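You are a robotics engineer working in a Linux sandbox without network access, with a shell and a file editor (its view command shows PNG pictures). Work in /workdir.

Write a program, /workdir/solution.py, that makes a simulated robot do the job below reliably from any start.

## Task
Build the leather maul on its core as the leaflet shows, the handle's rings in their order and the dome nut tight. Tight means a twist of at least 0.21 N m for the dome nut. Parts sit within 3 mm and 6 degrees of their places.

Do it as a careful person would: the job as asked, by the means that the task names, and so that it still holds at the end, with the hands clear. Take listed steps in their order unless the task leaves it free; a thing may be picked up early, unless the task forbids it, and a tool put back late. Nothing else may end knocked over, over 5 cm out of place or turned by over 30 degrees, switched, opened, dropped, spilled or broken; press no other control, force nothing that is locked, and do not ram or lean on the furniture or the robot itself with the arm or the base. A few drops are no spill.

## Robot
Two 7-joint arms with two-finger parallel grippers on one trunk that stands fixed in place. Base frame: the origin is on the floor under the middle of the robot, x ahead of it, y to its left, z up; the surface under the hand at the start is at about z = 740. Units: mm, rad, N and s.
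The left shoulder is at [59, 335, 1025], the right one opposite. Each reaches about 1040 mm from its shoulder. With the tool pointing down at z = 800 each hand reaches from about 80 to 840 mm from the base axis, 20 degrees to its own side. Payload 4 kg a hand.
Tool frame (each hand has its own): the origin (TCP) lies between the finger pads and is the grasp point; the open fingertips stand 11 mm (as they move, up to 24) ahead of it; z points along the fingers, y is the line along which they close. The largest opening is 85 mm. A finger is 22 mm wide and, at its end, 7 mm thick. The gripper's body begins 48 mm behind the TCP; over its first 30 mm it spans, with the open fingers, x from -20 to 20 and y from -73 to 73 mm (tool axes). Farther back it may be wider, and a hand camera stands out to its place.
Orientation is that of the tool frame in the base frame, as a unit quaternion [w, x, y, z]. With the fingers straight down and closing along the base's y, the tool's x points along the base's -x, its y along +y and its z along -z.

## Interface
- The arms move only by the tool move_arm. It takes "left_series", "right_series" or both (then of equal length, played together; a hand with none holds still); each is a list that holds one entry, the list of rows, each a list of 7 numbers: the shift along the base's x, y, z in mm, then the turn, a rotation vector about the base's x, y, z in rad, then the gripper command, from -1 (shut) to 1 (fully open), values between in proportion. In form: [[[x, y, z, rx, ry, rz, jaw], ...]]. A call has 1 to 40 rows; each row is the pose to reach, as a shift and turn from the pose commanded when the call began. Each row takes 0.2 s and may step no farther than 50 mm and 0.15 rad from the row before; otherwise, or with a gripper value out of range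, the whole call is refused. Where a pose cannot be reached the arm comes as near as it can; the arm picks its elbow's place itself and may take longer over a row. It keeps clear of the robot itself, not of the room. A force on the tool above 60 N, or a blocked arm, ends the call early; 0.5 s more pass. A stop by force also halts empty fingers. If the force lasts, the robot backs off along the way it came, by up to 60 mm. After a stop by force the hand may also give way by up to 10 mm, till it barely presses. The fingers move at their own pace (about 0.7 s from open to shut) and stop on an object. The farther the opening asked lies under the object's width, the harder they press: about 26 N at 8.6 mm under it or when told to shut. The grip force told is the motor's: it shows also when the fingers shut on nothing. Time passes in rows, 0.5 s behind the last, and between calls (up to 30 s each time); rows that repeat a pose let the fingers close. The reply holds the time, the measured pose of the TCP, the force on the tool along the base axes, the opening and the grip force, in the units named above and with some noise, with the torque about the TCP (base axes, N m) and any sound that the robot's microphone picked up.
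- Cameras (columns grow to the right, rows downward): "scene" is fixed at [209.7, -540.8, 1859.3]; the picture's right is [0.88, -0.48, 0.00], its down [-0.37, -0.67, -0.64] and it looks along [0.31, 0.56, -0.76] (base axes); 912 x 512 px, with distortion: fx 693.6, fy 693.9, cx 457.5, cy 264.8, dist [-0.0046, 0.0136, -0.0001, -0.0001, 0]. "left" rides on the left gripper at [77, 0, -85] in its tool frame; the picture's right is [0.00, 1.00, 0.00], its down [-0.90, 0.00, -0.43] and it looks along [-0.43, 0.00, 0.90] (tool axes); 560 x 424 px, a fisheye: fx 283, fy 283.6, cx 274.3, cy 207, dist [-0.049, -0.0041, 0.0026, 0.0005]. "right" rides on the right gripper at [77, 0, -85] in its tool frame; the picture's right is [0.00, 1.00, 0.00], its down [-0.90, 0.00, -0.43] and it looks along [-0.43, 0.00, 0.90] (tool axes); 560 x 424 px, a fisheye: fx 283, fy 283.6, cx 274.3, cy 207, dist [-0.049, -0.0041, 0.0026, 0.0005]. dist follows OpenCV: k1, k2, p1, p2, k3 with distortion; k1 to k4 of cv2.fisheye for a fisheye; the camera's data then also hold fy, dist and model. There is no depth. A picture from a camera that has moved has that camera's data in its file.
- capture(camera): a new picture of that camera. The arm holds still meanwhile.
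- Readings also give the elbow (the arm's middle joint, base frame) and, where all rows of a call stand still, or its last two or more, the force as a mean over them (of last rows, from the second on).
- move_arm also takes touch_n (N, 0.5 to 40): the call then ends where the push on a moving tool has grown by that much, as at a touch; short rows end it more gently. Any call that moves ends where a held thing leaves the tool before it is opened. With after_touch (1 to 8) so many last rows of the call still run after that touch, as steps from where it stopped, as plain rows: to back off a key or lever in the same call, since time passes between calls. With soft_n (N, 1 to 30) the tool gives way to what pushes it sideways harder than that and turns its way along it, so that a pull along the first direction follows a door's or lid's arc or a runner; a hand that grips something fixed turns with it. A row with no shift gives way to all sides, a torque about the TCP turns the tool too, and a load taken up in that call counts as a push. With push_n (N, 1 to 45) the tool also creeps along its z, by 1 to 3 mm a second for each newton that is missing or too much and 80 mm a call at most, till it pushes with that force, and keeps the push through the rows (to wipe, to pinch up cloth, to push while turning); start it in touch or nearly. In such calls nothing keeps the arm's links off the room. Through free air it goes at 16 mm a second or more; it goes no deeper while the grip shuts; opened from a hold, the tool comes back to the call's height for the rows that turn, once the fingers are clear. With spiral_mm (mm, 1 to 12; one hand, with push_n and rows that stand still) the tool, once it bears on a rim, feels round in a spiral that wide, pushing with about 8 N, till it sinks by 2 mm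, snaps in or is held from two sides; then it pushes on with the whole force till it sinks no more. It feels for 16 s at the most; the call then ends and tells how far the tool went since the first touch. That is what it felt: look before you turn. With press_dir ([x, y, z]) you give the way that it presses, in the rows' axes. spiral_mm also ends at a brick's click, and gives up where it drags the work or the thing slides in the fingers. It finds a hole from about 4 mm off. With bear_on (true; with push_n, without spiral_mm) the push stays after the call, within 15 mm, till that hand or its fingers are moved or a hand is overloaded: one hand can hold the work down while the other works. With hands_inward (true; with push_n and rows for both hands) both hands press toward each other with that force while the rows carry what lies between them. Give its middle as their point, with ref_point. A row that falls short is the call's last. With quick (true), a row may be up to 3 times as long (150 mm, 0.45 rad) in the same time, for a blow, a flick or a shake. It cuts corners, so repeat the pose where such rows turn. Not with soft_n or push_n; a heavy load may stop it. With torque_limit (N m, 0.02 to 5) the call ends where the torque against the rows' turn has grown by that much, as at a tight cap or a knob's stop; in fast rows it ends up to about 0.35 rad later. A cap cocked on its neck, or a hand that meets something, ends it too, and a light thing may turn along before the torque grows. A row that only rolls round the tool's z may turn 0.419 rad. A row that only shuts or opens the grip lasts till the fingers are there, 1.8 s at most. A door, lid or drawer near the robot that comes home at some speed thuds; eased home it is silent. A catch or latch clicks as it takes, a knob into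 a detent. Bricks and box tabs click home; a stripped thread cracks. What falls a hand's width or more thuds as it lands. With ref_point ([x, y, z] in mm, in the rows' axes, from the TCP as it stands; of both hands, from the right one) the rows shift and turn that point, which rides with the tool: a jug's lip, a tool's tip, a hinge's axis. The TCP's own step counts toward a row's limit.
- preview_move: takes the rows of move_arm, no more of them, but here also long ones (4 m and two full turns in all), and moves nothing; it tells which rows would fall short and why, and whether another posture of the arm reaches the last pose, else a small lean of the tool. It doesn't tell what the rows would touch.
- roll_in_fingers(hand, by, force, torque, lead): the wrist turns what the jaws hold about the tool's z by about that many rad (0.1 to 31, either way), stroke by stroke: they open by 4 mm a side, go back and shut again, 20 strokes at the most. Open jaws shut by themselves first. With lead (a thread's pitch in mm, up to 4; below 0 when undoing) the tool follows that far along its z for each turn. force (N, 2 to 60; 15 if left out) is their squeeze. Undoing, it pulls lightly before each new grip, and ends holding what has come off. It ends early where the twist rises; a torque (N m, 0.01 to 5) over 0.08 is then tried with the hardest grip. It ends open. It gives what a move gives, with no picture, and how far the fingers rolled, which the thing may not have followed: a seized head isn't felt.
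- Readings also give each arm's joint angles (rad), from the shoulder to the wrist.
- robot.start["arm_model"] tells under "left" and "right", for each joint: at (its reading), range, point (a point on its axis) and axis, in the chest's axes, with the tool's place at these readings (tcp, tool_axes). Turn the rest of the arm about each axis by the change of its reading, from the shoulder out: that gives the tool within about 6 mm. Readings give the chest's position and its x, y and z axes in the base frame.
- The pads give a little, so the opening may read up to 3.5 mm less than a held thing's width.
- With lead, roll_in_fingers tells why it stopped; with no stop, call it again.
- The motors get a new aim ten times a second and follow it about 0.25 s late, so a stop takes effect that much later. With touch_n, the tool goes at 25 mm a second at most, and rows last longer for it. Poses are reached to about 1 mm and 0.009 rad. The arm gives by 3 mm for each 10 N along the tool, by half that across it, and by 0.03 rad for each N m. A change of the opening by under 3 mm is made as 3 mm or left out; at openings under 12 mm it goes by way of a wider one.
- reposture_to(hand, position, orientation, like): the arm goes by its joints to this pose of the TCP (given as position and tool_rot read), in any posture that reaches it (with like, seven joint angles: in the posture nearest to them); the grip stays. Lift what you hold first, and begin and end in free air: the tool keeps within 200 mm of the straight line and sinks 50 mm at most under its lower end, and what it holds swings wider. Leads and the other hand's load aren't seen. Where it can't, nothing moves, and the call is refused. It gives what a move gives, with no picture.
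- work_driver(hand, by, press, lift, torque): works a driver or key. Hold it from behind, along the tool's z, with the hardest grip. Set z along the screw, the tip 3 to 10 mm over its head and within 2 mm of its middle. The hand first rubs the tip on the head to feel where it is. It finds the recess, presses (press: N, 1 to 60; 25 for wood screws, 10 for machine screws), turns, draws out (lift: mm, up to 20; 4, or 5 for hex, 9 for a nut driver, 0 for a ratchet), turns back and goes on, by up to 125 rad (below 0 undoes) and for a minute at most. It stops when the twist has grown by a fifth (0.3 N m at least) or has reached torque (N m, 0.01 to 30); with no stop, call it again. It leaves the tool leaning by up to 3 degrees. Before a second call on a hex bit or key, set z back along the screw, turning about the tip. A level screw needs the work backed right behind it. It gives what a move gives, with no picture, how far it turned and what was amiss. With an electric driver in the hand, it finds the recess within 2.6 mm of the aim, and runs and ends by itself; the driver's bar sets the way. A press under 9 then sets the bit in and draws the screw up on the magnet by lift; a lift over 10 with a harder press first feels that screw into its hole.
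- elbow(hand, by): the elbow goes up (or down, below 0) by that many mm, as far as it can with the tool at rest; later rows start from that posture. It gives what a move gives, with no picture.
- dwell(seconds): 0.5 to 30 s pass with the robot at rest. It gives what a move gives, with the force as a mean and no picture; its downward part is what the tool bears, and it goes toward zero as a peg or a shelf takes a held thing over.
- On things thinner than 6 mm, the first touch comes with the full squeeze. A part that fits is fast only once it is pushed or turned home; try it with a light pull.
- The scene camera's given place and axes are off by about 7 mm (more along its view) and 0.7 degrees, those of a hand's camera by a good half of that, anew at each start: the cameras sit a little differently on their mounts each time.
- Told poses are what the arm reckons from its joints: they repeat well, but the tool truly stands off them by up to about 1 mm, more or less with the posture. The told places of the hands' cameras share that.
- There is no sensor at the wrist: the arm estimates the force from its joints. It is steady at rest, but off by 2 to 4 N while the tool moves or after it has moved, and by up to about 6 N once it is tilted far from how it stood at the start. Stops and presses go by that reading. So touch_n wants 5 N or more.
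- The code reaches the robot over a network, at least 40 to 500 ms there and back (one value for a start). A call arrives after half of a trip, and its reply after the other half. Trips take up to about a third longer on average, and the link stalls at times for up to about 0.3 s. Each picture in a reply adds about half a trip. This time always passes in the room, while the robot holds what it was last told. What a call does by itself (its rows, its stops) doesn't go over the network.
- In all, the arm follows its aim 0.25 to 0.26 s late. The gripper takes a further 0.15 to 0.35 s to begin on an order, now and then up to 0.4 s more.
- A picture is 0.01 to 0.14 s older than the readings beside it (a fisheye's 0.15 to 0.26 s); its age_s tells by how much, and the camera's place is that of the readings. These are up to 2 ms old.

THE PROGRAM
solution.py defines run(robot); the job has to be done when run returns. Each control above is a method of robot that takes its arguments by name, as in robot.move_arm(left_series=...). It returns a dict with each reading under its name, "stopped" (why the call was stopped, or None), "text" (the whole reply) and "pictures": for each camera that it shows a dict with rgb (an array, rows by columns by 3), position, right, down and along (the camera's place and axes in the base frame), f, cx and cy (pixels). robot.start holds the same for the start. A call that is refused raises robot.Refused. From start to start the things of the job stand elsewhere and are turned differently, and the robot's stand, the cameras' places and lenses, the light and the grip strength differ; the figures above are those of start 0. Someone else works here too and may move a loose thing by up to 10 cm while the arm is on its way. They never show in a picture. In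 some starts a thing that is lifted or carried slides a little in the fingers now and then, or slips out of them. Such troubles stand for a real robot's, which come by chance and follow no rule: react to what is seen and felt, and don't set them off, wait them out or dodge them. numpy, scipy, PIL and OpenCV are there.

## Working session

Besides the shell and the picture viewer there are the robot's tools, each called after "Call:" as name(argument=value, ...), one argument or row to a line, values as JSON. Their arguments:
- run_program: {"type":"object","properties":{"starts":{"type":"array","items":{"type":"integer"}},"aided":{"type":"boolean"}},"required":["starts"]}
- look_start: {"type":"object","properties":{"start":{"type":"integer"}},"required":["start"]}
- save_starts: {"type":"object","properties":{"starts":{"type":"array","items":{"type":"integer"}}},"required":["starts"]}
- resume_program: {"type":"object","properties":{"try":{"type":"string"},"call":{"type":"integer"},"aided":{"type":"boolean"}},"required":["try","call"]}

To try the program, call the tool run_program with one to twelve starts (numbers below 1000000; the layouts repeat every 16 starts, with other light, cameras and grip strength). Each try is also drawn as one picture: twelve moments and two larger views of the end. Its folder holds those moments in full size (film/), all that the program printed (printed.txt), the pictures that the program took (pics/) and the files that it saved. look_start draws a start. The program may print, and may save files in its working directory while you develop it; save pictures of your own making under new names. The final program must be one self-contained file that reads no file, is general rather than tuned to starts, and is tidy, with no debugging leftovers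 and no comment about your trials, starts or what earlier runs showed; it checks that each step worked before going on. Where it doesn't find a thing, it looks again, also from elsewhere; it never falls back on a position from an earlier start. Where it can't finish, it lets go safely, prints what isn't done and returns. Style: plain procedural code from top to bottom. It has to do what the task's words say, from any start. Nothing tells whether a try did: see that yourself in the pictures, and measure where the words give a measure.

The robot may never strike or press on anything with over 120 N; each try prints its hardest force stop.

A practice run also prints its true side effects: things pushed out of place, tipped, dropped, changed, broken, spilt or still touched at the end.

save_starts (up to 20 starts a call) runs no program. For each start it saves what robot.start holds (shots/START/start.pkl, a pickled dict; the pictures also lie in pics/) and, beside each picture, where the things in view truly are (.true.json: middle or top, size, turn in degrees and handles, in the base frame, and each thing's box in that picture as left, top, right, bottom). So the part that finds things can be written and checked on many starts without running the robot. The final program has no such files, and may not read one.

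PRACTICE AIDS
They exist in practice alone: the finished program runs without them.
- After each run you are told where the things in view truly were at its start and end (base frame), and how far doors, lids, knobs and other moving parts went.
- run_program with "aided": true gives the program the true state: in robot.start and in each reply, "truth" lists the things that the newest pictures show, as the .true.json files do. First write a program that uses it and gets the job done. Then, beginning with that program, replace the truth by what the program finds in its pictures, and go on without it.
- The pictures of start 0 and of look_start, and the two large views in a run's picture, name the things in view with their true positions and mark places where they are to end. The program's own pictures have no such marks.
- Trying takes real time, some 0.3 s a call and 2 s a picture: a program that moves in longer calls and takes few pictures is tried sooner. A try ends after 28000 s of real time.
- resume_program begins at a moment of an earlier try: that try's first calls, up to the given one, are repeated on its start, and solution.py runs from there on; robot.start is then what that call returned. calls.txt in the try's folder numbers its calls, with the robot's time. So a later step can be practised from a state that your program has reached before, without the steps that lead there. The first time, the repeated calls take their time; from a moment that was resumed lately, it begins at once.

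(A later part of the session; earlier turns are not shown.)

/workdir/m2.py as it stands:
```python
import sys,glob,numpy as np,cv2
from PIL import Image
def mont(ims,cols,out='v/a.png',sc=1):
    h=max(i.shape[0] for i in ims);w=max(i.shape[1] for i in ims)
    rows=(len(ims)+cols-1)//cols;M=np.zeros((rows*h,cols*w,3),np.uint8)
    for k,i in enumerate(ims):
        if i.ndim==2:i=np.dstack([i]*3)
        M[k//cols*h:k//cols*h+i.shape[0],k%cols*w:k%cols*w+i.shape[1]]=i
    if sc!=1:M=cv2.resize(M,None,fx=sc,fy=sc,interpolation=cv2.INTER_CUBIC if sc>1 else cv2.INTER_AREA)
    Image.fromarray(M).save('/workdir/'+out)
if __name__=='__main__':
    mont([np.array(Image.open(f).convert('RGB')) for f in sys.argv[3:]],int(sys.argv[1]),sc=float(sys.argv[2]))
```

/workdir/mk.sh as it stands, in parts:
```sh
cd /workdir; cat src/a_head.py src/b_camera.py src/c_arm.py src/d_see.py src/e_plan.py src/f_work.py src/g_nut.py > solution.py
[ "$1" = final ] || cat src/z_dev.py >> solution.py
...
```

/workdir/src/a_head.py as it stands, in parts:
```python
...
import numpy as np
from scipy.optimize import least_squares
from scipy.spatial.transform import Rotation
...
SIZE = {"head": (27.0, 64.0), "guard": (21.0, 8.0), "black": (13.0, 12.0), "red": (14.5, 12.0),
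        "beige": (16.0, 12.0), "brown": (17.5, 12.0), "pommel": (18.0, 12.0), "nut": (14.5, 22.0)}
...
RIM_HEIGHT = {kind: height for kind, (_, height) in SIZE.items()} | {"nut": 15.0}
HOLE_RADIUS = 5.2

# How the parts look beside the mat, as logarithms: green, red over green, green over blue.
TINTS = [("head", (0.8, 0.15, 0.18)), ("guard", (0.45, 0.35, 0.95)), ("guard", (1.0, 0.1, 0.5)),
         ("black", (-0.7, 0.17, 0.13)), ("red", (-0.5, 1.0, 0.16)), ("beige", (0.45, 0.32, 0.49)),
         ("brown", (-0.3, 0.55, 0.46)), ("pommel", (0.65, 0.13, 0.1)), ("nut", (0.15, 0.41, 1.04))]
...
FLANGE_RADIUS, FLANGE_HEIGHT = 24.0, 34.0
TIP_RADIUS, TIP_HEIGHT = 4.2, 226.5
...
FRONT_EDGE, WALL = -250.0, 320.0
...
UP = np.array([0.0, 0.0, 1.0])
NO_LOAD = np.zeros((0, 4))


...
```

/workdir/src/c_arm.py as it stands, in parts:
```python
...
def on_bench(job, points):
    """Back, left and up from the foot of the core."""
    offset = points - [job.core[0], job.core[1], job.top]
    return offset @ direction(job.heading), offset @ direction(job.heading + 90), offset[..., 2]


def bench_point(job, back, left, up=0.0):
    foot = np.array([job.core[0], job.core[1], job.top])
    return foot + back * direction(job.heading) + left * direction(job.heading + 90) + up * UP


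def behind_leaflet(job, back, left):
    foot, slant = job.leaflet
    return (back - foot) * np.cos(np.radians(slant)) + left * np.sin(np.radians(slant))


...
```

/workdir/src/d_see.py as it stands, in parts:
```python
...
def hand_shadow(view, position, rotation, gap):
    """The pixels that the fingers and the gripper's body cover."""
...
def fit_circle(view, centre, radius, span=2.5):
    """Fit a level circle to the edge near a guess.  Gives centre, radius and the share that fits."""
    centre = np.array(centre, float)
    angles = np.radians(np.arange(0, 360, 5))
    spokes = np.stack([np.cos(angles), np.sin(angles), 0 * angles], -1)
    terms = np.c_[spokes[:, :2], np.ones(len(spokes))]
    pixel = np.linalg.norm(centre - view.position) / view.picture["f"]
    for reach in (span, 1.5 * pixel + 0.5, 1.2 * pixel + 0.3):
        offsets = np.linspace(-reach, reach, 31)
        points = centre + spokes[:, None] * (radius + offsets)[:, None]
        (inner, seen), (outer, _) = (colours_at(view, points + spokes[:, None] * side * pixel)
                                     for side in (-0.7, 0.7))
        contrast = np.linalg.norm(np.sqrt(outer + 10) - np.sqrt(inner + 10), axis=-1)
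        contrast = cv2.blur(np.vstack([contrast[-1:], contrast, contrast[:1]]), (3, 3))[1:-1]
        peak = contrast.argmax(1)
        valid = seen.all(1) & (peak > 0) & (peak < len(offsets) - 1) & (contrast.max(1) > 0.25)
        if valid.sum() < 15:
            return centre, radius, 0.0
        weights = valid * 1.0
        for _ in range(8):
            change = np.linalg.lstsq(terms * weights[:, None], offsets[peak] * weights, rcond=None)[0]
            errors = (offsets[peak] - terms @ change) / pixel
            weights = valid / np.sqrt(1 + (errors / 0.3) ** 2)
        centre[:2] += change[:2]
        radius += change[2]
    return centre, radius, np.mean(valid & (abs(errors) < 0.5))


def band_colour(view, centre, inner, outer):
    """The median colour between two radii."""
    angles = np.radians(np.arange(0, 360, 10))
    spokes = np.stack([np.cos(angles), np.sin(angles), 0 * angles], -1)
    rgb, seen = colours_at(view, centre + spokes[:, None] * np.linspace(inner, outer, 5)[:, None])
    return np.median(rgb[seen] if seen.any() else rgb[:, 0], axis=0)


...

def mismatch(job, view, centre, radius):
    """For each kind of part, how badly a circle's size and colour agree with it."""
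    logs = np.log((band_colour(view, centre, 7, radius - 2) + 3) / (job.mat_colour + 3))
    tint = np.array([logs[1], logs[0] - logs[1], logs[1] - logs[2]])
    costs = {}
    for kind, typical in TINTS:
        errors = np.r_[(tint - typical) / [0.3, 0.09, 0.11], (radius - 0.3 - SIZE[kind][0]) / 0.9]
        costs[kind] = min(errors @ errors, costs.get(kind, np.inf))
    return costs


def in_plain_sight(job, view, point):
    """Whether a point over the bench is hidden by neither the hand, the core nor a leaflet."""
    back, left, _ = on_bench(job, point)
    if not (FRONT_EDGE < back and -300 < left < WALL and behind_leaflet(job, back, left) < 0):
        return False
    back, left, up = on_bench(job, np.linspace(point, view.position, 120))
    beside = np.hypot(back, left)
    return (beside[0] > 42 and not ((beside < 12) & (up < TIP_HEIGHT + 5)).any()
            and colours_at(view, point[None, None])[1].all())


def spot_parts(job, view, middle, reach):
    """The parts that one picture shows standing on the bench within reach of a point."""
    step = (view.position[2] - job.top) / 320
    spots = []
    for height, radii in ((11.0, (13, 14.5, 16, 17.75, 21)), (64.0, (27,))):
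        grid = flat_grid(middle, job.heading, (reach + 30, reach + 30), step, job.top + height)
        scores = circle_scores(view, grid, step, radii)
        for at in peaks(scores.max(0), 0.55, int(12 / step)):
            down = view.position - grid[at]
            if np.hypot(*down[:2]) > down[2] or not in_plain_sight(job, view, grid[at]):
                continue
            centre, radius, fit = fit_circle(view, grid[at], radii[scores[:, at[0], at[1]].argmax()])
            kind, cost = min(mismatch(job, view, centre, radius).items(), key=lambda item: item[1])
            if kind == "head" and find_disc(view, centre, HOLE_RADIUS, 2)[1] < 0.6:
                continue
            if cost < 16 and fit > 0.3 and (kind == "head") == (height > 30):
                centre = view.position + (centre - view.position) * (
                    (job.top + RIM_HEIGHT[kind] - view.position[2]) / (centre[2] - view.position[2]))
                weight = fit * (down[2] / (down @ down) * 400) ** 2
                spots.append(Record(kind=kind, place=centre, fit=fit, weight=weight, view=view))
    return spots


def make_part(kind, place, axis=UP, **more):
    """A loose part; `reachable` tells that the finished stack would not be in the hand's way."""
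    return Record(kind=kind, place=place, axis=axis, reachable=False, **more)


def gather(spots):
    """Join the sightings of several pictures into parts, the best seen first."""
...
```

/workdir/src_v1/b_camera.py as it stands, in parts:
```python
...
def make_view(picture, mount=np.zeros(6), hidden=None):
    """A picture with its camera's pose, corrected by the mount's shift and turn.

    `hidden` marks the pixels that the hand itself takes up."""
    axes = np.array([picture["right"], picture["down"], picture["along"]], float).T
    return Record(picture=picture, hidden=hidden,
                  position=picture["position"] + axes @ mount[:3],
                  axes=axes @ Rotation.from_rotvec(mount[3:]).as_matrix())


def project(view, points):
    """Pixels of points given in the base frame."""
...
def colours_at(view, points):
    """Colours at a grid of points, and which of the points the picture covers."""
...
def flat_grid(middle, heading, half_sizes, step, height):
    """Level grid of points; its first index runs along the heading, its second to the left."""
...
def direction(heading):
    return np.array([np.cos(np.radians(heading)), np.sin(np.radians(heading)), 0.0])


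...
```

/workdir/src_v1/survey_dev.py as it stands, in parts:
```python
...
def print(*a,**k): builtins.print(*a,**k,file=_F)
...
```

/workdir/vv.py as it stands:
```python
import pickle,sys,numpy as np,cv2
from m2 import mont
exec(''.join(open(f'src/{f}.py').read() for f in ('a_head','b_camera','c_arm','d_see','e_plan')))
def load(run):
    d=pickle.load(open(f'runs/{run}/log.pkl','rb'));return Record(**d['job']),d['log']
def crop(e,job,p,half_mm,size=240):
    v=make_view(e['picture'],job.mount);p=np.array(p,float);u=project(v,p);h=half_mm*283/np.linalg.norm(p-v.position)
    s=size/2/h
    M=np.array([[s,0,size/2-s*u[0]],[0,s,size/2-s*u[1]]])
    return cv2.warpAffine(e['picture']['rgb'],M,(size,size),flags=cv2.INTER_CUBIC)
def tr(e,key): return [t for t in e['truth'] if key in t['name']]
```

View /workdir/v/b.png

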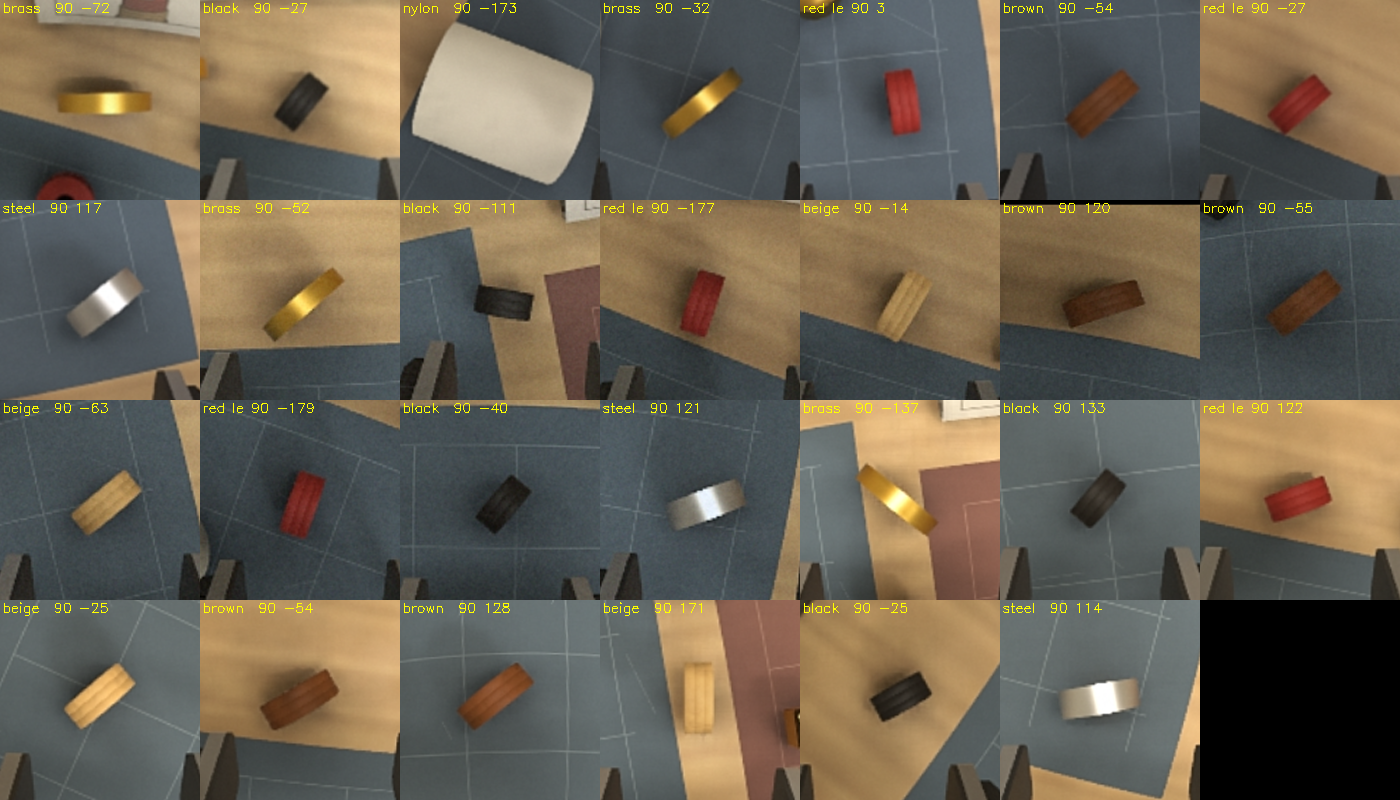

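```bash
cd /workdir && python - <<'E'
from vv import *
ims=[]
job,L=load('020_start25')
for e in L[-18:]:
    for t in tr(e,'dome'):
        print(e['n'],t); ims.append(crop(e,job,t['centre'],28,170))
job,L=load('020_start29')
for e in L[:12]:
    for t in tr(e,'dome'):
        ims.append(crop(e,job,t['centre'],28,170))
mont(ims[:24],8)
E
grep -n "MISHAP\|SOUND" runs/019_start*/dbg.txt | head -40; ls runs/019_start2
```

```text
192 {'name': 'dome nut', 'centre': [508.0, 340.0, 754.0], 'size': [29.0, 29.0, 22.0], 'yaw': -19.0, 'tilt': 89, 'foot_top_z': [736.0, 772.0]}
196 {'name': 'dome nut', 'centre': [508.0, 340.0, 754.0], 'size': [29.0, 29.0, 22.0], 'yaw': -19.0, 'tilt': 89, 'foot_top_z': [736.0, 772.0]}
198 {'name': 'dome nut', 'centre': [508.0, 340.0, 754.0], 'size': [29.0, 29.0, 22.0], 'yaw': -19.0, 'tilt': 89, 'foot_top_z': [736.0, 772.0]}
201 {'name': 'dome nut', 'centre': [508.0, 340.0, 754.0], 'size': [29.0, 29.0, 22.0], 'yaw': -19.0, 'tilt': 89, 'foot_top_z': [736.0, 772.0]}
203 {'name': 'dome nut', 'centre': [508.0, 340.0, 754.0], 'size': [29.0, 29.0, 22.0], 'yaw': -19.0, 'tilt': 89, 'foot_top_z': [736.0, 772.0]}
207 {'name': 'dome nut', 'centre': [508.0, 340.0, 754.0], 'size': [29.0, 29.0, 22.0], 'yaw': -19.0, 'tilt': 89, 'foot_top_z': [736.0, 772.0]}
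209 {'name': 'dome nut', 'centre': [508.0, 340.0, 754.0], 'size': [29.0, 29.0, 22.0], 'yaw': -19.0, 'tilt': 89, 'foot_top_z': [736.0, 772.0]}
212 {'name': 'dome nut', 'centre': [508.0, 340.0, 754.0], 'size': [29.0, 29.0, 22.0], 'yaw': -19.0, 'tilt': 89, 'foot_top_z': [736.0, 772.0]}
215 {'name': 'dome nut', 'centre': [508.0, 340.0, 754.0], 'size': [29.0, 29.0, 22.0], 'yaw': -19.0, 'tilt': 89, 'foot_top_z': [736.0, 772.0]}
217 {'name': 'dome nut', 'centre': [508.0, 340.0, 754.0], 'size': [29.0, 29.0, 22.0], 'yaw': -19.0, 'tilt': 89, 'foot_top_z': [736.0, 772.0]}
221 {'name': 'dome nut', 'centre': [508.0, 340.0, 754.0], 'size': [29.0, 29.0, 22.0], 'yaw': -19.0, 'tilt': 89, 'foot_top_z': [736.0, 772.0]}
223 {'name': 'dome nut', 'centre': [508.0, 340.0, 754.0], 'size': [29.0, 29.0, 22.0], 'yaw': -19.0, 'tilt': 89, 'foot_top_z': [736.0, 772.0]}
227 {'name': 'dome nut', 'centre': [508.0, 340.0, 754.0], 'size': [29.0, 29.0, 22.0], 'yaw': -19.0, 'tilt': 89, 'foot_top_z': [736.0, 772.0]}
231 {'name': 'dome nut', 'centre': [508.0, 340.0, 754.0], 'size': [29.0, 29.0, 22.0], 'yaw': -19.0, 'tilt': 89, 'foot_top_z': [736.0, 772.0]}
233 {'name': 'dome nut', 'centre': [508.0, 340.0, 754.0], 'size': [29.0, 29.0, 22.0], 'yaw': -19.0, 'tilt': 89, 'foot_top_z': [736.0, 772.0]}
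237 {'name': 'dome nut', 'centre': [508.0, 340.0, 754.0], 'size': [29.0, 29.0, 22.0], 'yaw': -19.0, 'tilt': 89, 'foot_top_z': [736.0, 772.0]}
241 {'name': 'dome nut', 'centre': [508.0, 340.0, 754.0], 'size': [29.0, 29.0, 22.0], 'yaw': -19.0, 'tilt': 89, 'foot_top_z': [736.0, 772.0]}
243 {'name': 'dome nut', 'centre': [508.0, 340.0, 754.0], 'size': [29.0, 29.0, 22.0], 'yaw': -19.0, 'tilt': 89, 'foot_top_z': [736.0, 772.0]}
runs/019_start2/dbg.txt:9:[40 94s] MISHAP the head part is not where it was
runs/019_start2/dbg.txt:39:[113 270s] MISHAP the arm did not get through (stopped in row 4 (left hand): the held thing left the tool; the commanded pose is now the measured one)
runs/019_start2/dbg.txt:74:[212 496s] MISHAP the red part is not where it was
runs/019_start2/dbg.txt:79:[227 525s] MISHAP the red part is not where it was
runs/019_start2/dbg.txt:84:[241 554s] MISHAP the red part is not where it was
runs/019_start2/dbg.txt:89:[254 578s] MISHAP the red part is not where it was
runs/019_start2/dbg.txt:94:[269 609s] MISHAP the red part is not where it was
runs/019_start2/dbg.txt:99:[283 638s] MISHAP the red part is not where it was
runs/019_start2/dbg.txt:104:[300 676s] MISHAP the red part is not where it was
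runs/019_start2/dbg.txt:109:[313 701s] MISHAP the red part is not where it was
runs/019_start5/dbg.txt:9:[41 72s] MISHAP the fingers missed the black part
runs/019_start5/dbg.txt:54:[160 309s] SOUND heard: thud
runs/019_start5/dbg.txt:55:[160 309s] MISHAP the arm did not get through (stopped in row 6 (left hand): the held thing left the tool; the commanded pose is now the measured one)
runs/019_start5/dbg.txt:67:[201 376s] MISHAP the arm did not get through (stopped in row 3 (left hand): the held thing left the tool; the commanded pose is now the measured one)
runs/019_start5/dbg.txt:104:[296 538s] MISHAP there is no free place on the mat
runs/019_start5/dbg.txt:107:[298 572s] MISHAP there is no free place on the mat
runs/019_start5/dbg.txt:110:[299 604s] MISHAP there is no free place on the mat
runs/019_start5/dbg.txt:113:[301 638s] MISHAP there is no free place on the mat
runs/019_start5/dbg.txt:116:[303 672s] MISHAP there is no free place on the mat
runs/019_start5/dbg.txt:119:[305 706s] MISHAP there is no free place on the mat
runs/019_start5/dbg.txt:122:[307 739s] MISHAP there is no free place on the mat
runs/019_start5/dbg.txt:125:[309 771s] MISHAP there is no free place on the mat
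runs/019_start6/dbg.txt:19:[60 120s] SOUND heard: thud
runs/019_start6/dbg.txt:20:[60 120s] MISHAP the arm did not get through (stopped in row 3 (left hand): the held thing left the tool; the commanded pose is now the measured one)
runs/019_start6/dbg.txt:25:[75 144s] MISHAP the fingers missed the guard part
runs/019_start6/dbg.txt:30:[94 178s] MISHAP the fingers missed the guard part
runs/019_start6/dbg.txt:102:[283 559s] MISHAP there is no free place on the mat
runs/019_start6/dbg.txt:105:[285 592s] MISHAP there is no free place on the mat
runs/019_start6/dbg.txt:108:[286 624s] MISHAP there is no free place on the mat
runs/019_start6/dbg.txt:111:[287 656s] MISHAP there is no free place on the mat
runs/019_start6/dbg.txt:114:[289 691s] MISHAP there is no free place on the mat
runs/019_start6/dbg.txt:117:[291 723s] MISHAP there is no free place on the mat
runs/019_start6/dbg.txt:120:[293 755s] MISHAP there is no free place on the mat
runs/019_start6/dbg.txt:123:[295 790s] MISHAP there is no free place on the mat
calls.txt
dbg.txt
film
film.png
log.pkl
pics
printed.txt
replies.z
solution.py
```

View /workdir/v/a.png

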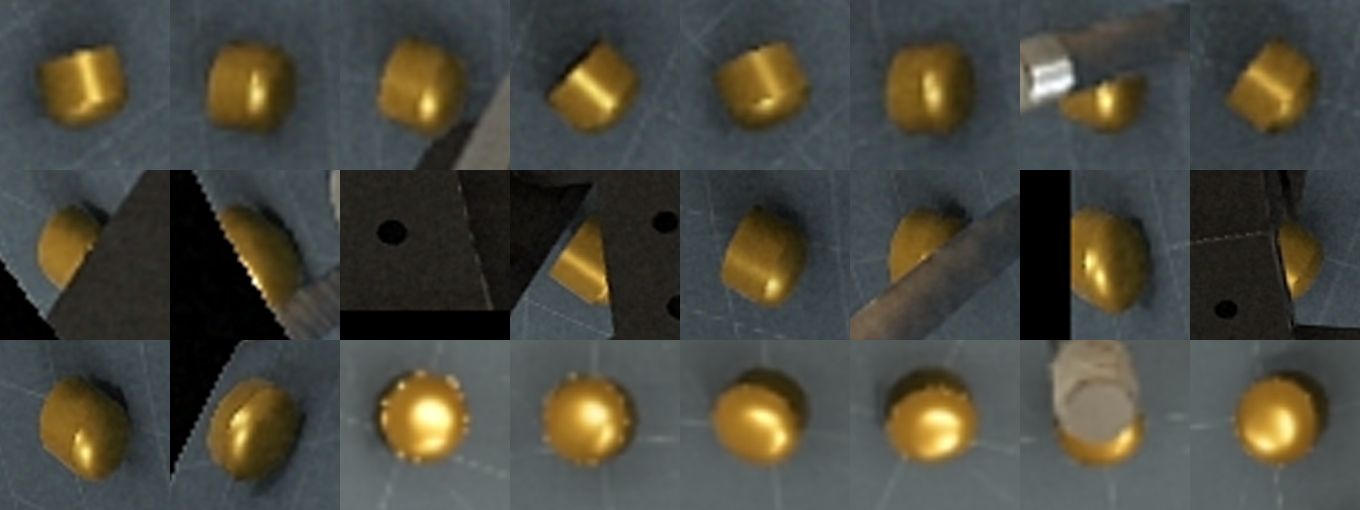

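```bash
cd /workdir && cat > src/d_tip.py <<'E'


# ---------------------------------------------------------------- seeing parts that have fallen

def slanted(tilt, heading):
    return np.cos(np.radians(tilt)) * UP + np.sin(np.radians(tilt)) * direction(heading)


def half_height(kind, axis):
    """How high a part's middle is over its lowest point."""
    radius, height = SIZE[kind]
    upright = min(abs(axis[2]), 1)
    return height / 2 * upright + radius * np.sqrt(1 - upright ** 2)


def edges_of(view):
    """A picture's edges as complex numbers: of size up to 1, at twice the angle of their normal."""
    if view.edges is None:
        logs = cv2.GaussianBlur(np.log(np.float32(view.picture["rgb"]) + 20), (0, 0), 0.8)
        down, right = np.gradient(logs, axis=(0, 1))
        slopes = right + 1j * down
        view.edges = (slopes ** 2).sum(-1) / ((abs(slopes) ** 2).sum(-1) + 0.035 ** 2)
    return view.edges


def outline_support(view, kind, middle, axis, shifts=np.zeros((1, 3))):
    """For each shift of a part, the share of its outline that runs along edges in a picture."""
    radius, height = SIZE[kind]
    profile = NUT_PROFILE if kind == "nut" else [(radius, -height / 2), (radius, height / 2)]
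    circle = SPOKES[::3, :2] @ np.linalg.svd(axis[None])[2][1:]
    rims = np.vstack([middle + out * circle + along * axis for out, along in profile])
    hull = cv2.convexHull(np.float32(project(view, rims)))[:, 0] @ [1, 1j]
    hull = np.r_[hull, hull[0]]
    run = np.r_[0, np.cumsum(abs(np.diff(hull)))]
    hull = np.interp(np.linspace(0, run[-1], 41), run, hull)
    moved = (project(view, middle + shifts) - project(view, middle)) @ [1, 1j]
    pixels = (hull[1:] + hull[:-1]) / 2 + moved[:, None]
    edges = cv2.remap(edges_of(view).view(np.float32).reshape(*view.edges.shape, 2),
                      np.float32(pixels.real), np.float32(pixels.imag), cv2.INTER_LINEAR) @ [1, 1j]
    return -(edges * np.exp(-2j * np.angle(np.diff(hull)))).real.mean(1)


def rest_axes(kind):
    """The axes that a fallen part may have."""
    axes = [UP] + [slanted(tilt, heading) for tilt in (30, 60) for heading in range(0, 360, 30)]
    axes += [slanted(90, heading) for heading in range(0, 360 if kind == "nut" else 180, 15)]
    return axes + [-UP] * (kind == "nut")


def best_outline(job, views, kind, point, reach):
    """The support, middle and axis of the best-fitting pose of a part on the bench near a point."""
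    shifts = flat_grid((0, 0), 0, (reach, reach), 2.5, 0).reshape(-1, 3)
    best = (0, None, None)
    for axis in rest_axes(kind):
        middle = np.array([*point[:2], job.top + half_height(kind, axis)])
        support = np.mean([outline_support(view, kind, middle, axis, shifts) for view in views], 0)
        if support.max() > best[0]:
            best = (support.max(), middle + shifts[support.argmax()], axis)
    return best


def refine_outline(views, kind, middle, axis):
    """Fit a part's pose freely to its outlines.  Gives the support, the middle and the axis."""
    across = np.linalg.svd(axis[None])[2][1:]

    def pose(change):
        turned = axis + change[3:] @ across / 15
        return middle + change[:3], turned / np.linalg.norm(turned)

    found = minimize(lambda change: -np.mean([outline_support(view, kind, *pose(change))
                                              for view in views]),
                     np.zeros(5), method="Nelder-Mead",
                     options={"initial_simplex": np.vstack([np.zeros(5), 2 * np.eye(5)]),
                              "xatol": 0.1, "fatol": 0.001})
    return -found.fun, *pose(found.x)
E
python - <<'E'
import re
p='/workdir/src/a_head.py';s=open(p).read()
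s=s.replace("from scipy.optimize import least_squares","from scipy.optimize import least_squares, minimize")
s=s.replace("HOLE_RADIUS = 5.2\n","HOLE_RADIUS = 5.2\nNUT_PROFILE = [(14.5, -11.0), (14.5, 4.0), (12.5, 7.5), (7.0, 10.1)]  # radius, height over its middle\n")
s=s.replace("NO_LOAD = np.zeros((0, 4))\n","SPOKES = np.array([(np.cos(a), np.sin(a), 0.0) for a in np.radians(np.arange(0, 360, 5))])\nNO_LOAD = np.zeros((0, 4))\n")
open(p,'w').write(s)
p='/workdir/src/b_camera.py';s=open(p).read()
s=s.replace("return Record(picture=picture, hidden=hidden,","return Record(picture=picture, hidden=hidden, edges=None,")
open(p,'w').write(s)
p='/workdir/src/d_see.py';s=open(p).read()
s=s.replace("""    angles = np.radians(np.arange(0, 360, 5))
    spokes = np.stack([np.cos(angles), np.sin(angles), 0 * angles], -1)
    terms = np.c_[spokes[:, :2], np.ones(len(spokes))]
""","""    terms = np.c_[SPOKES[:, :2], np.ones(len(SPOKES))]
""").replace("points = centre + spokes[:, None] * (radius","points = centre + SPOKES[:, None] * (radius").replace("points + spokes[:, None] * side","points + SPOKES[:, None] * side")
s=s.replace("""    angles = np.radians(np.arange(0, 360, 10))
    spokes = np.stack([np.cos(angles), np.sin(angles), 0 * angles], -1)
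    rgb, seen = colours_at(view, centre + spokes[:, None] * np.linspace""","""    rgb, seen = colours_at(view, centre + SPOKES[::2, None] * np.linspace""")
open(p,'w').write(s)
E
sed -i "s#src/d_see.py src/e_plan.py#src/d_see.py src/d_tip.py src/e_plan.py#" mk.sh
sed -i "s#'d_see','e_plan'#'d_see','d_tip','e_plan'#" vv.py
cat >> vv.py <<'E'
KEYS={'maul head':'head','guard':'guard','black l':'black','red l':'red','beige l':'beige','brown l':'brown','pommel':'pommel','dome':'nut'}
def kind_of(name): return next((v for k,v in KEYS.items() if k in name),None)
def view_of(e,job):
    v=make_view(e['picture'],job.mount);v.hidden=hand_shadow(v,e['position'],e['rotation'],e['gap']);return v
def truths(es):
    T={}
    for e in es:
        for t in e['truth'] or []:
            k=kind_of(t['name'])
            if k and not any(kk[0]==k and np.linalg.norm(np.array(kk[1:])-t['centre'])<5 for kk in T): T[(k,*t['centre'])]=t
    return [Record(kind=k[0],c=np.array(k[1:]),tilt=t['tilt'],yaw=t['yaw']) for k,t in T.items()]
np.set_printoptions(precision=1,suppress=True,linewidth=200)
E
cat > q1.py <<'E'
from vv import *
import time
for run in ('020_start20','020_start23','020_start25','020_start29'):
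    job,L=load(run);job.built=[]
    S=[e for e in L if e['tag'][-2]=='look_round'][-8:]
    T=truths(S);V=[view_of(e,job) for e in S[:4]]
    spots=[s for v in V for s in spot_parts(job,v,bench_point(job,0,0),290)]
    P=gather(spots)
    print('==',run)
    for t in T:
        vs=[v for v in V if in_plain_sight(job,v,t.c)]
        up=[(p.kind,round(max(s.fit for s in p.spots),2),len(p.spots)) for p in P if np.linalg.norm((p.place-t.c)[:2])<20]
        if not vs: print(t.kind,'unseen',up);continue
        t0=time.time();s,m,a=best_outline(job,vs,t.kind,t.c+[7,-9,0],25);t1=time.time()
        s2,m2,a2=refine_outline(vs,t.kind,m,a)
        logs=np.median([np.log((band_colour(v,m2,0,5)+3)/(job.mat_colour+3)) for v in vs],0)
        print(t.kind,t.tilt,t.yaw,len(vs),'| %.2f'%s,m-t.c,'| %.2f'%s2,m2-t.c,'tilt %d yaw %d'%(np.degrees(np.arccos(a2[2])),np.degrees(np.arctan2(a2[1],a2[0]))),'%.2f %.2f'%(t1-t0,time.time()-t1),up,np.round([logs[1],logs[0]-logs[1],logs[1]-logs[2]],2).tolist())
E
python q1.py
```

```text
== 020_start20
head 0 -109.0 4 | 0.90 [-0.5 -1.5 -1.3] | 0.92 [-0.8 -1.1  0.9] tilt 0 yaw 63 0.14 0.07 [('head', np.float64(1.0), 3)] [0.7300000190734863, 0.12999999523162842, 0.17000000178813934]
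guard 90 -72.0 4 | 0.86 [-0.5 -1.5 -1.3] | 0.89 [ 0.8 -1.  -2.5] tilt 91 yaw 18 0.07 0.06 [] [-0.3799999952316284, 0.47999998927116394, 1.0299999713897705]
black 90 -27.0 3 | 0.88 [-0.5 -1.5 -1.3] | 0.91 [-1.  -0.5 -0.3] tilt 89 yaw 62 0.06 0.06 [('black', np.float64(0.62), 1)] [-0.8700000047683716, 0.18000000715255737, 0.14000000059604645]
red 0 -128.0 4 | 0.92 [-0.5 -1.5 -1.3] | 0.92 [-0.5 -1.4 -0.7] tilt 0 yaw -162 0.08 0.05 [('red', np.float64(0.99), 4)] [-0.8399999737739563, 0.7300000190734863, 0.07000000029802322]
beige 0 -121.0 3 | 0.55 [-0.5 -1.5 -1.3] | 0.59 [-1.1 -1.8 -0.9] tilt 3 yaw 99 0.06 0.05 [('beige', np.float64(0.96), 3)] [0.3799999952316284, 0.30000001192092896, 0.44999998807907104]
brown 0 -111.0 4 | 0.92 [-0.5 -1.5 -1.3] | 0.92 [-0.1 -1.1 -0.8] tilt 2 yaw 53 0.08 0.06 [('brown', np.float64(1.0), 4)] [-0.8899999856948853, 0.4099999964237213, 0.25]
brown 0 -132.0 2 | 0.87 [-0.5 -1.5 -1.3] | 0.87 [-0.4 -1.  -1.4] tilt 5 yaw -56 0.04 0.04 [('brown', np.float64(0.94), 2)] [-0.2800000011920929, 0.4399999976158142, 0.3700000047683716]
beige 0 -126.0 3 | 0.53 [ 2.  -1.5  5.9] | 0.56 [ 0.4 -2.2  2.3] tilt 31 yaw -35 0.06 0.07 [('beige', np.float64(1.0), 2)] [-0.8700000047683716, 0.33000001311302185, 0.4000000059604645]
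red 0 -4.0 3 | 0.89 [-0.5 -1.5 -1.3] | 0.91 [-0.3  0.  -0.1] tilt 2 yaw -146 0.06 0.07 [('red', np.float64(0.99), 3)] [-0.6399999856948853, 0.3499999940395355, 0.03999999910593033]
black 0 63.0 3 | 0.94 [-0.5 -1.5 -1.3] | 0.95 [-0.3 -1.  -2. ] tilt 6 yaw 96 0.06 0.04 [('black', np.float64(0.94), 3)] [-0.9100000262260437, 0.05999999865889549, 0.029999999329447746]
pommel 0 -110.0 4 | 0.80 [-0.5 -1.5  6.9] | 0.82 [-1.2 -1.2  6.1] tilt 25 yaw -52 0.08 0.06 [('pommel', np.float64(1.0), 4)] [-0.7400000095367432, 0.10000000149011612, 0.11999999731779099]
nut 0 59.0 3 | 0.86 [-0.5  1.  -1.3] | 0.88 [ 0. -0. -4.] tilt 179 yaw -99 0.09 0.07 [('nut', np.float64(0.75), 3)] [0.4399999976158142, 0.27000001072883606, 0.6800000071525574]
== 020_start23
head 90 -173.0 4 | 0.74 [-0.5  1.  -1. ] | 0.96 [-1.4 -0.3  0.8] tilt 92 yaw 97 0.18 0.07 [] [0.8299999833106995, 0.15000000596046448, 0.18000000715255737]
guard 90 -32.0 3 | 0.85 [-0.5 -1.5  0. ] | 0.89 [-1.  -0.5  2. ] tilt 87 yaw 57 0.06 0.04 [] [-0.47999998927116394, 0.25999999046325684, 0.8100000023841858]
black 90 -68.0 4 | 0.88 [-0.5 -1.5 -1. ] | 0.91 [-1.1 -0.6 -0. ] tilt 92 yaw 19 0.09 0.06 [('black', np.float64(0.5), 1)] [-0.949999988079071, 0.1899999976158142, 0.17000000178813934]
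red 90 3.0 3 | 0.90 [-0.5 -1.5 -1.5] | 0.92 [-0.9 -0.7 -1.6] tilt 87 yaw 91 0.06 0.03 [('black', np.float64(0.42), 1)] [-0.4699999988079071, 1.0099999904632568, 0.1599999964237213]
beige 0 153.0 4 | 0.92 [-0.5  1.   6.2] | 0.94 [-0.9 -0.1  5.7] tilt 26 yaw 52 0.08 0.08 [('beige', np.float64(1.0), 4)] [-1.0199999809265137, 0.3499999940395355, 0.30000001192092896]
brown 90 -54.0 3 | 0.80 [-0.5 -1.5 -0.5] | 0.91 [-1.3 -0.3 -1. ] tilt 88 yaw 36 0.06 0.06 [] [-0.7300000190734863, 0.6200000047683716, 0.6100000143051147]
brown 90 27.0 4 | 0.90 [-0.5 -1.5 -1.5] | 0.92 [-0.  -0.9 -0.5] tilt 90 yaw 117 0.08 0.06 [('brown', np.float64(0.81), 2)] [-0.6299999952316284, 0.5899999737739563, 0.550000011920929]
beige 0 -7.0 4 | 0.92 [-0.5 -1.5  6.2] | 0.94 [-0.  -0.7  5.7] tilt 25 yaw -7 0.08 0.06 [('beige', np.float64(1.0), 4)] [-0.8799999952316284, 0.25999999046325684, 0.550000011920929]
red 90 -27.0 4 | 0.91 [-0.5  1.  -1.5] | 0.94 [-0.6 -0.1 -1.7] tilt 91 yaw 62 0.08 0.09 [('red', np.float64(0.85), 2)] [-0.9300000071525574, 1.159999966621399, 0.20999999344348907]
black 0 20.0 4 | 0.95 [-0.5  1.  -1. ] | 0.96 [-1.   0.2 -0.9] tilt 3 yaw -133 0.09 0.07 [('black', np.float64(0.9), 4)] [-0.7799999713897705, 0.05999999865889549, 0.03999999910593033]
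pommel 90 117.0 2 | 0.73 [-0.5 -1.5 -1. ] | 0.81 [-0.9 -1.6  0.4] tilt 86 yaw 28 0.04 0.03 [('pommel', np.float64(0.76), 1)] [0.07000000029802322, 0.05000000074505806, 0.05000000074505806]
nut 0 62.0 3 | 0.87 [-0.5 -1.5 -1. ] | 0.88 [-1.1 -0.4  0.4] tilt 6 yaw -121 0.09 0.06 [('nut', np.float64(0.82), 3)] [0.8899999856948853, 0.2199999988079071, 0.6800000071525574]
== 020_start25
head 0 153.0 4 | 0.95 [-3.  -1.5 -0.2] | 0.97 [-2.  -1.6  0.1] tilt 0 yaw 8 0.16 0.07 [('head', np.float64(1.0), 4)] [0.7799999713897705, 0.15000000596046448, 0.1899999976158142]
guard 90 -52.0 4 | 0.63 [-0.5 -1.5 -0.2] | 0.80 [-1.8  0.   1.1] tilt 90 yaw 38 0.09 0.08 [] [0.1599999964237213, 0.4300000071525574, 1.100000023841858]
black 90 -111.0 3 | 0.86 [-0.5 -1.5 -0.2] | 0.93 [-1.3 -1.1 -0.6] tilt 92 yaw 158 0.06 0.07 [('black', np.float64(0.69), 1)] [-0.8700000047683716, 0.18000000715255737, 0.2199999988079071]
red 90 -177.0 4 | 0.82 [-0.5 -1.5 -0.7] | 0.91 [-1.2 -0.3 -1.2] tilt 88 yaw 93 0.08 0.06 [('red', np.float64(0.51), 1)] [-0.6600000262260437, 1.1299999952316284, 0.20999999344348907]
beige 90 -14.0 3 | 0.54 [-0.5 -1.5 -0.2] | 0.59 [-2.4 -1.  -0.9] tilt 88 yaw 77 0.06 0.05 [] [0.47999998927116394, 0.3499999940395355, 0.5400000214576721]
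brown 90 120.0 4 | 0.91 [-0.5 -1.5 -0.7] | 0.94 [-1.4 -0.4 -0.9] tilt 90 yaw 29 0.09 0.06 [('brown', np.float64(0.69), 2)] [-0.47999998927116394, 0.5899999737739563, 0.5199999809265137]
brown 90 -55.0 3 | 0.81 [-0.5 -1.5 -0.7] | 0.88 [-0.8 -0.5 -1. ] tilt 88 yaw 35 0.07 0.04 [] [-0.3100000023841858, 0.5699999928474426, 0.5299999713897705]
beige 90 -63.0 2 | 0.80 [-0.5 -1.5 -0.2] | 0.84 [-0.5 -1.   3. ] tilt 89 yaw 28 0.04 0.04 [] [0.5299999713897705, 0.3199999928474426, 0.5099999904632568]
red 90 -179.0 4 | 0.85 [-0.5 -1.5 -0.7] | 0.90 [-1.5 -0.3 -0.8] tilt 88 yaw 91 0.08 0.07 [('red', np.float64(0.61), 2)] [-0.6200000047683716, 1.100000023841858, 0.18000000715255737]
black 90 -40.0 3 | 0.84 [-0.5 -1.5 -0.2] | 0.93 [-1.5 -0.3 -0.1] tilt 92 yaw 49 0.06 0.05 [] [-0.8500000238418579, 0.18000000715255737, 0.15000000596046448]
pommel 90 121.0 2 | 0.62 [-0.5 -1.5 -0.2] | 0.73 [-0.4 -1.1  1.8] tilt 85 yaw 31 0.04 0.05 [('pommel', np.float64(0.56), 1)] [0.14000000059604645, 0.03999999910593033, 0.05000000074505806]
nut 89 -19.0 4 | 0.84 [-0.5 -1.5  0.3] | 0.88 [-1.5 -1.7  1.8] tilt 82 yaw -109 0.14 0.09 [('nut', np.float64(0.51), 3)] [0.699999988079071, 0.30000001192092896, 0.8399999737739563]
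== 020_start29
head 0 179.0 4 | 0.92 [ 2.   3.5 -0.3] | 0.95 [1.8 2.5 0. ] tilt 0 yaw 105 0.15 0.06 [('head', np.float64(1.0), 3)] [0.6100000143051147, 0.14000000059604645, 0.18000000715255737]
guard 90 -137.0 4 | 0.89 [ 2.   1.  -0.3] | 0.89 [ 2.   0.7 -1.2] tilt 88 yaw 135 0.08 0.08 [('guard', np.float64(0.5), 1)] [-0.12999999523162842, 0.5199999809265137, 1.1399999856948853]
black 90 133.0 3 | 0.93 [ 2.   1.  -0.3] | 0.94 [1.7 1.6 0.1] tilt 87 yaw 42 0.07 0.06 [('black', np.float64(0.53), 1)] [-0.75, 0.17000000178813934, 0.15000000596046448]
red 90 122.0 4 | 0.91 [ 2.   1.  -0.8] | 0.94 [ 1.7  2.1 -1. ] tilt 91 yaw 32 0.09 0.06 [('red', np.float64(0.65), 2)] [-0.6499999761581421, 1.090000033378601, 0.20999999344348907]
beige 90 -25.0 4 | 0.81 [ 2.   3.5 -0.3] | 0.91 [1.6 1.6 2.7] tilt 91 yaw 65 0.09 0.08 [('beige', np.float64(0.83), 1)] [0.44999998807907104, 0.33000001311302185, 0.5099999904632568]
brown 90 -54.0 4 | 0.87 [ 2.   1.  -0.8] | 0.94 [ 1.3  1.7 -0.7] tilt 89 yaw 35 0.08 0.07 [('brown', np.float64(0.39), 1)] [-0.28999999165534973, 0.5799999833106995, 0.5400000214576721]
brown 90 128.0 3 | 0.77 [ 2.   1.  -0.8] | 0.89 [ 2.   2.4 -0.1] tilt 90 yaw 38 0.06 0.04 [] [-0.23000000417232513, 0.5899999737739563, 0.46000000834465027]
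beige 90 171.0 4 | 0.77 [2.  1.  0.7] | 0.80 [1.9 1.3 0.6] tilt 86 yaw 79 0.08 0.07 [('beige', np.float64(0.36), 1)] [-0.12999999523162842, 0.3700000047683716, 0.5]
red 0 -146.0 4 | 0.86 [ 2.   1.  -0.3] | 0.88 [ 0.8  0.9 -1.8] tilt 3 yaw -103 0.08 0.06 [('red', np.float64(0.92), 4)] [-0.8299999833106995, 0.38999998569488525, 0.03999999910593033]
black 90 -25.0 4 | 0.91 [ 2.   1.  -0.3] | 0.96 [ 1.5  2.5 -0.8] tilt 91 yaw 64 0.08 0.06 [('black', np.float64(0.51), 3)] [-1.0499999523162842, 0.20999999344348907, 0.20000000298023224]
pommel 90 114.0 2 | 0.67 [ 2.   1.  -0.3] | 0.78 [1.5 1.3 0.9] tilt 85 yaw 27 0.04 0.04 [('pommel', np.float64(0.82), 1)] [0.029999999329447746, 0.05999999865889549, 0.05000000074505806]
nut 0 174.0 4 | 0.85 [ 2.   1.  -0.3] | 0.87 [1.6 2.  0. ] tilt 6 yaw -142 0.11 0.06 [('nut', np.float64(0.83), 4)] [0.800000011920929, 0.18000000715255737, 0.5199999809265137]
```

```bash
cd /workdir && cat >> src/d_tip.py <<'E'


def colour_misfit(job, views, kind, middle, axis):
    """How badly the colour within a part's outline agrees with its kind."""
    points = middle + 0.65 * SIZE[kind][0] * SPOKES[:, :2] @ np.linalg.svd(axis[None])[2][1:]
    colour = np.median(np.vstack([colours_at(view, points[None])[0][0] for view in views]), axis=0)
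    return min((((tint_of(job, colour) - typical) / [0.6, 0.12, 0.2]) ** 2).sum()
               for name, typical in TINTS if name == kind)


def match_outline(job, views, kind, point, reach):
    """The likeliest pose of a part near a point, as a part with its merit; or None."""
    views = [view for view in views if in_plain_sight(job, view, point)]
    if not views:
        return None
    support, middle, axis = refine_outline(views, kind, *best_outline(job, views, kind, point, reach)[1:])
    for other in job.parts:
        if np.linalg.norm((other.place - middle)[:2]) < SIZE[other.kind][0]:
            return None
    if np.linalg.norm(middle[:2] - job.core) < FLANGE_RADIUS + 6:
        return None
    merit = support * len(views) / (len(views) + 0.3) - colour_misfit(job, views, kind, middle, axis) / 40
    return make_part(kind, middle, axis, merit=merit)


def search_bench(job, views, kind):
    """The likeliest poses of a fallen part anywhere on the bench, the best first."""
    found = []
    for back in np.arange(FRONT_EDGE + 25, 300, 50):
        for left in np.arange(WALL - 25, -400, -50):
            part = match_outline(job, views, kind, bench_point(job, back, left, 15), 27.5)
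            if part:
                found.append(part)
    distinct = []
    for part in sorted(found, key=lambda part: -part.merit):
        if all(np.linalg.norm(part.place - other.place) > 30 for other in distinct):
            distinct.append(part)
    return distinct
E
python - <<'E'
p='/workdir/src/d_see.py';s=open(p).read()
s=s.replace('''def mismatch(job, view, centre, radius):
    """For each kind of part, how badly a circle's size and colour agree with it."""
    logs = np.log((band_colour(view, centre, 7, radius - 2) + 3) / (job.mat_colour + 3))
    tint = np.array([logs[1], logs[0] - logs[1], logs[1] - logs[2]])
''','''def tint_of(job, colour):
    logs = np.log((colour + 3) / (job.mat_colour + 3))
    return np.array([logs[1], logs[0] - logs[1], logs[1] - logs[2]])


def mismatch(job, view, centre, radius):
    """For each kind of part, how badly a circle's size and colour agree with it."""
    tint = tint_of(job, band_colour(view, centre, 7, radius - 2))
''')
s=s.replace('''    if not (FRONT_EDGE < back and -300 < left < WALL and behind_leaflet(job, back, left) < 0):
        return False
    back, left, up = on_bench(job, np.linspace(point, view.position, 120))
    beside = np.hypot(back, left)
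    return (beside[0] > 42 and not ((beside < 12) & (up < TIP_HEIGHT + 5)).any()
            and colours_at(view, point[None, None])[1].all())
''','''    if not (FRONT_EDGE < back and left < WALL and behind_leaflet(job, back, left) < 15):
        return False
    back, left, up = on_bench(job, np.linspace(point, view.position, 120))
    shaft = (np.hypot(back, left) < 12) & (up < TIP_HEIGHT + 5)
    return not shaft.any() and colours_at(view, point[None, None])[1].all()
''')
s=s.replace('''            if np.hypot(*down[:2]) > down[2] or not in_plain_sight(job, view, grid[at]):
                continue
''','''            back, left, _ = on_bench(job, grid[at])
            open_bench = np.hypot(back, left) > 42 and left > -300 and behind_leaflet(job, back, left) < 0
            if np.hypot(*down[:2]) > down[2] or not (open_bench and in_plain_sight(job, view, grid[at])):
                continue
''')
open(p,'w').write(s)
E
cat > q2.py <<'E'
from vv import *
import time,sys
from multiprocessing import Pool
def one(a):
    run,i=a
    job,L=load(run);job.built=[]
    S=[e for e in L if e['tag'][-2]=='look_round'][-8:]
    T=truths(S);V=[view_of(e,job) for e in S[:4]];t=T[i]
    job.parts=[make_part(o.kind,o.c) for o in T if o is not t]
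    t0=time.time();C=search_bench(job,V,t.kind)
    return '%s %s t%d %.0fs '%(run[-2:],t.kind,t.tilt,time.time()-t0)+' '.join(('*' if np.linalg.norm(c.place-t.c)<10 else '')+'%.2f@%d,%d'%(c.merit,*on_bench(job,c.place)[:2]) for c in C[:4])
if __name__=='__main__':
    cv2.setNumThreads(1)
    with Pool(4) as p: print('\n'.join(p.map(one,[(r,i) for r in ('020_start20','020_start23','020_start25','020_start29') for i in range(12)])))
E
nproc; OMP_NUM_THREADS=1 python q2.py
```

```text
2
Still running in the background as job /tmp/bash_jobs.1000/9a8f4ee2f14e (pid 4304).
```

```bash
cat /tmp/bash_jobs.1000/9a8f4ee2f14e/stdout /tmp/bash_jobs.1000/9a8f4ee2f14e/stderr
```

```text
2
20 head t0 55s *0.85@-110,-40 0.38@290,-183 0.37@257,-289 0.36@235,52
20 guard t90 57s *0.67@159,132 0.52@301,-189 0.50@271,-183 0.47@-118,-239
20 black t90 55s *0.82@159,68 0.50@287,-180 0.44@224,49 0.39@293,-346
20 red t0 56s *0.86@103,135 -0.13@-70,-286 -0.15@284,-178 -0.16@-150,-287
20 beige t0 55s 0.69@292,-185 0.53@8,-288 0.52@-127,-239 0.51@1,-239
20 brown t0 53s *0.86@0,154 0.59@294,-186 0.58@-150,-286 0.54@12,-291
20 brown t0 54s *0.76@-159,-225 0.59@294,-186 0.58@-150,-286 0.54@12,-291
20 beige t0 57s 0.69@292,-185 *0.63@-216,26 0.53@8,-288 0.52@-127,-239
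20 red t0 56s *0.81@-24,-131 -0.13@-70,-286 -0.15@284,-178 -0.16@-150,-287
20 black t0 55s *0.86@-138,115 0.50@287,-180 0.44@224,49 0.39@293,-346
20 pommel t0 58s *0.76@121,-98 0.53@296,-187 0.48@-80,-241 0.47@20,-239
20 nut t0 62s *0.80@-146,-154 0.58@8,-286 0.55@-69,-286 0.55@-151,-290
23 head t90 53s *0.90@-92,178 0.56@281,-116 0.43@261,47 0.41@252,221
23 guard t90 44s *0.79@-91,88 0.74@280,-113 0.48@146,-385 0.46@61,-240
23 black t90 50s *0.84@156,-137 0.53@280,-111 0.44@235,207 0.44@250,46
23 red t90 56s *0.80@-54,-179 -0.05@-150,-287 -0.07@-145,-337 -0.15@-70,-285
23 beige t0 42s *0.88@15,106 0.82@278,-111 0.52@-177,-220 0.51@9,-290
23 brown t90 51s *0.81@-122,-119 0.71@279,-112 0.50@-70,-289 0.50@-148,-284
23 brown t90 55s *0.84@150,-73 0.71@279,-112 0.50@-70,-289 0.50@-148,-284
23 beige t0 42s *0.87@85,77 0.82@278,-111 0.52@-177,-220 0.51@9,-290
23 red t90 52s *0.83@156,139 -0.05@-150,-287 -0.07@-145,-337 -0.15@-70,-285
23 black t0 53s *0.89@-114,13 0.53@280,-111 0.44@235,207 0.44@250,46
23 pommel t90 42s 0.77@280,-113 *0.69@-182,-181 0.48@251,-30 0.47@60,-241
23 nut t0 65s *0.80@5,-141 0.64@280,-115 0.60@8,-287 0.55@-69,-288
25 head t0 48s *0.90@40,179 0.47@300,-129 0.37@243,111 0.37@262,-292
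25 guard t90 52s *0.71@161,-144 0.45@279,-133 0.43@140,-384 0.42@-165,-230
25 black t90 47s *0.83@101,-233 0.46@234,108 0.41@249,28 0.38@-234,-229
25 red t90 45s *0.76@159,138 0.09@-70,-284 -0.11@-149,-286 -0.12@-148,-341
25 beige t90 45s *0.53@154,69 0.44@52,-233 0.44@-88,-233 0.44@0,-234
25 brown t90 45s *0.84@156,2 0.43@-148,-337 0.41@10,-288 0.34@-76,-286
25 brown t90 48s *0.78@31,-125 0.43@-148,-337 0.41@10,-288 0.34@-76,-286
25 beige t90 47s *0.73@-31,-181 0.44@52,-233 0.44@-88,-233 0.44@0,-234
25 red t90 43s *0.77@87,118 0.09@-70,-284 -0.11@-149,-286 -0.12@-148,-341
25 black t90 49s *0.84@89,-93 0.46@234,108 0.41@249,28 0.38@-234,-229
25 pommel t90 47s *0.63@-120,-183 0.48@-237,-229 0.44@141,-385 0.40@-182,-230
25 nut t89 57s *0.81@-29,119 0.64@297,-126 0.53@11,-287 0.47@-150,-287
29 head t0 49s *0.88@72,203 0.38@286,-123 0.37@251,6 0.37@244,72
29 guard t90 52s *0.68@97,-243 0.68@293,-152 0.48@-90,-240 0.46@-9,-240
29 black t90 53s *0.85@-89,-146 0.47@203,160 0.43@241,3 0.42@296,-347
29 red t90 51s *0.83@161,1 0.04@-145,-337 -0.08@-69,-284 -0.18@-146,-287
29 beige t90 48s *0.84@-31,152 0.77@294,-152 0.48@-70,-285 0.46@-128,-238
29 brown t90 52s *0.87@163,-70 0.70@291,-150 0.51@-70,-286 0.44@-149,-284
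29 brown t90 52s *0.80@-1,-115 0.70@291,-150 0.51@-70,-286 0.44@-149,-284
29 beige t90 53s 0.77@294,-152 *0.70@31,-238 0.48@-70,-285 0.46@-128,-238
29 red t0 49s *0.82@-121,55 0.04@-145,-337 -0.08@-69,-284 -0.18@-146,-287
29 black t90 51s *0.88@-39,252 0.47@203,160 0.43@241,3 0.42@296,-347
29 pommel t90 53s 0.70@292,-150 *0.66@-177,-181 0.43@204,-281 0.43@142,-385
29 nut t0 37s *0.80@-122,0 0.57@11,-286 0.54@-69,-286 0.54@294,-151
```

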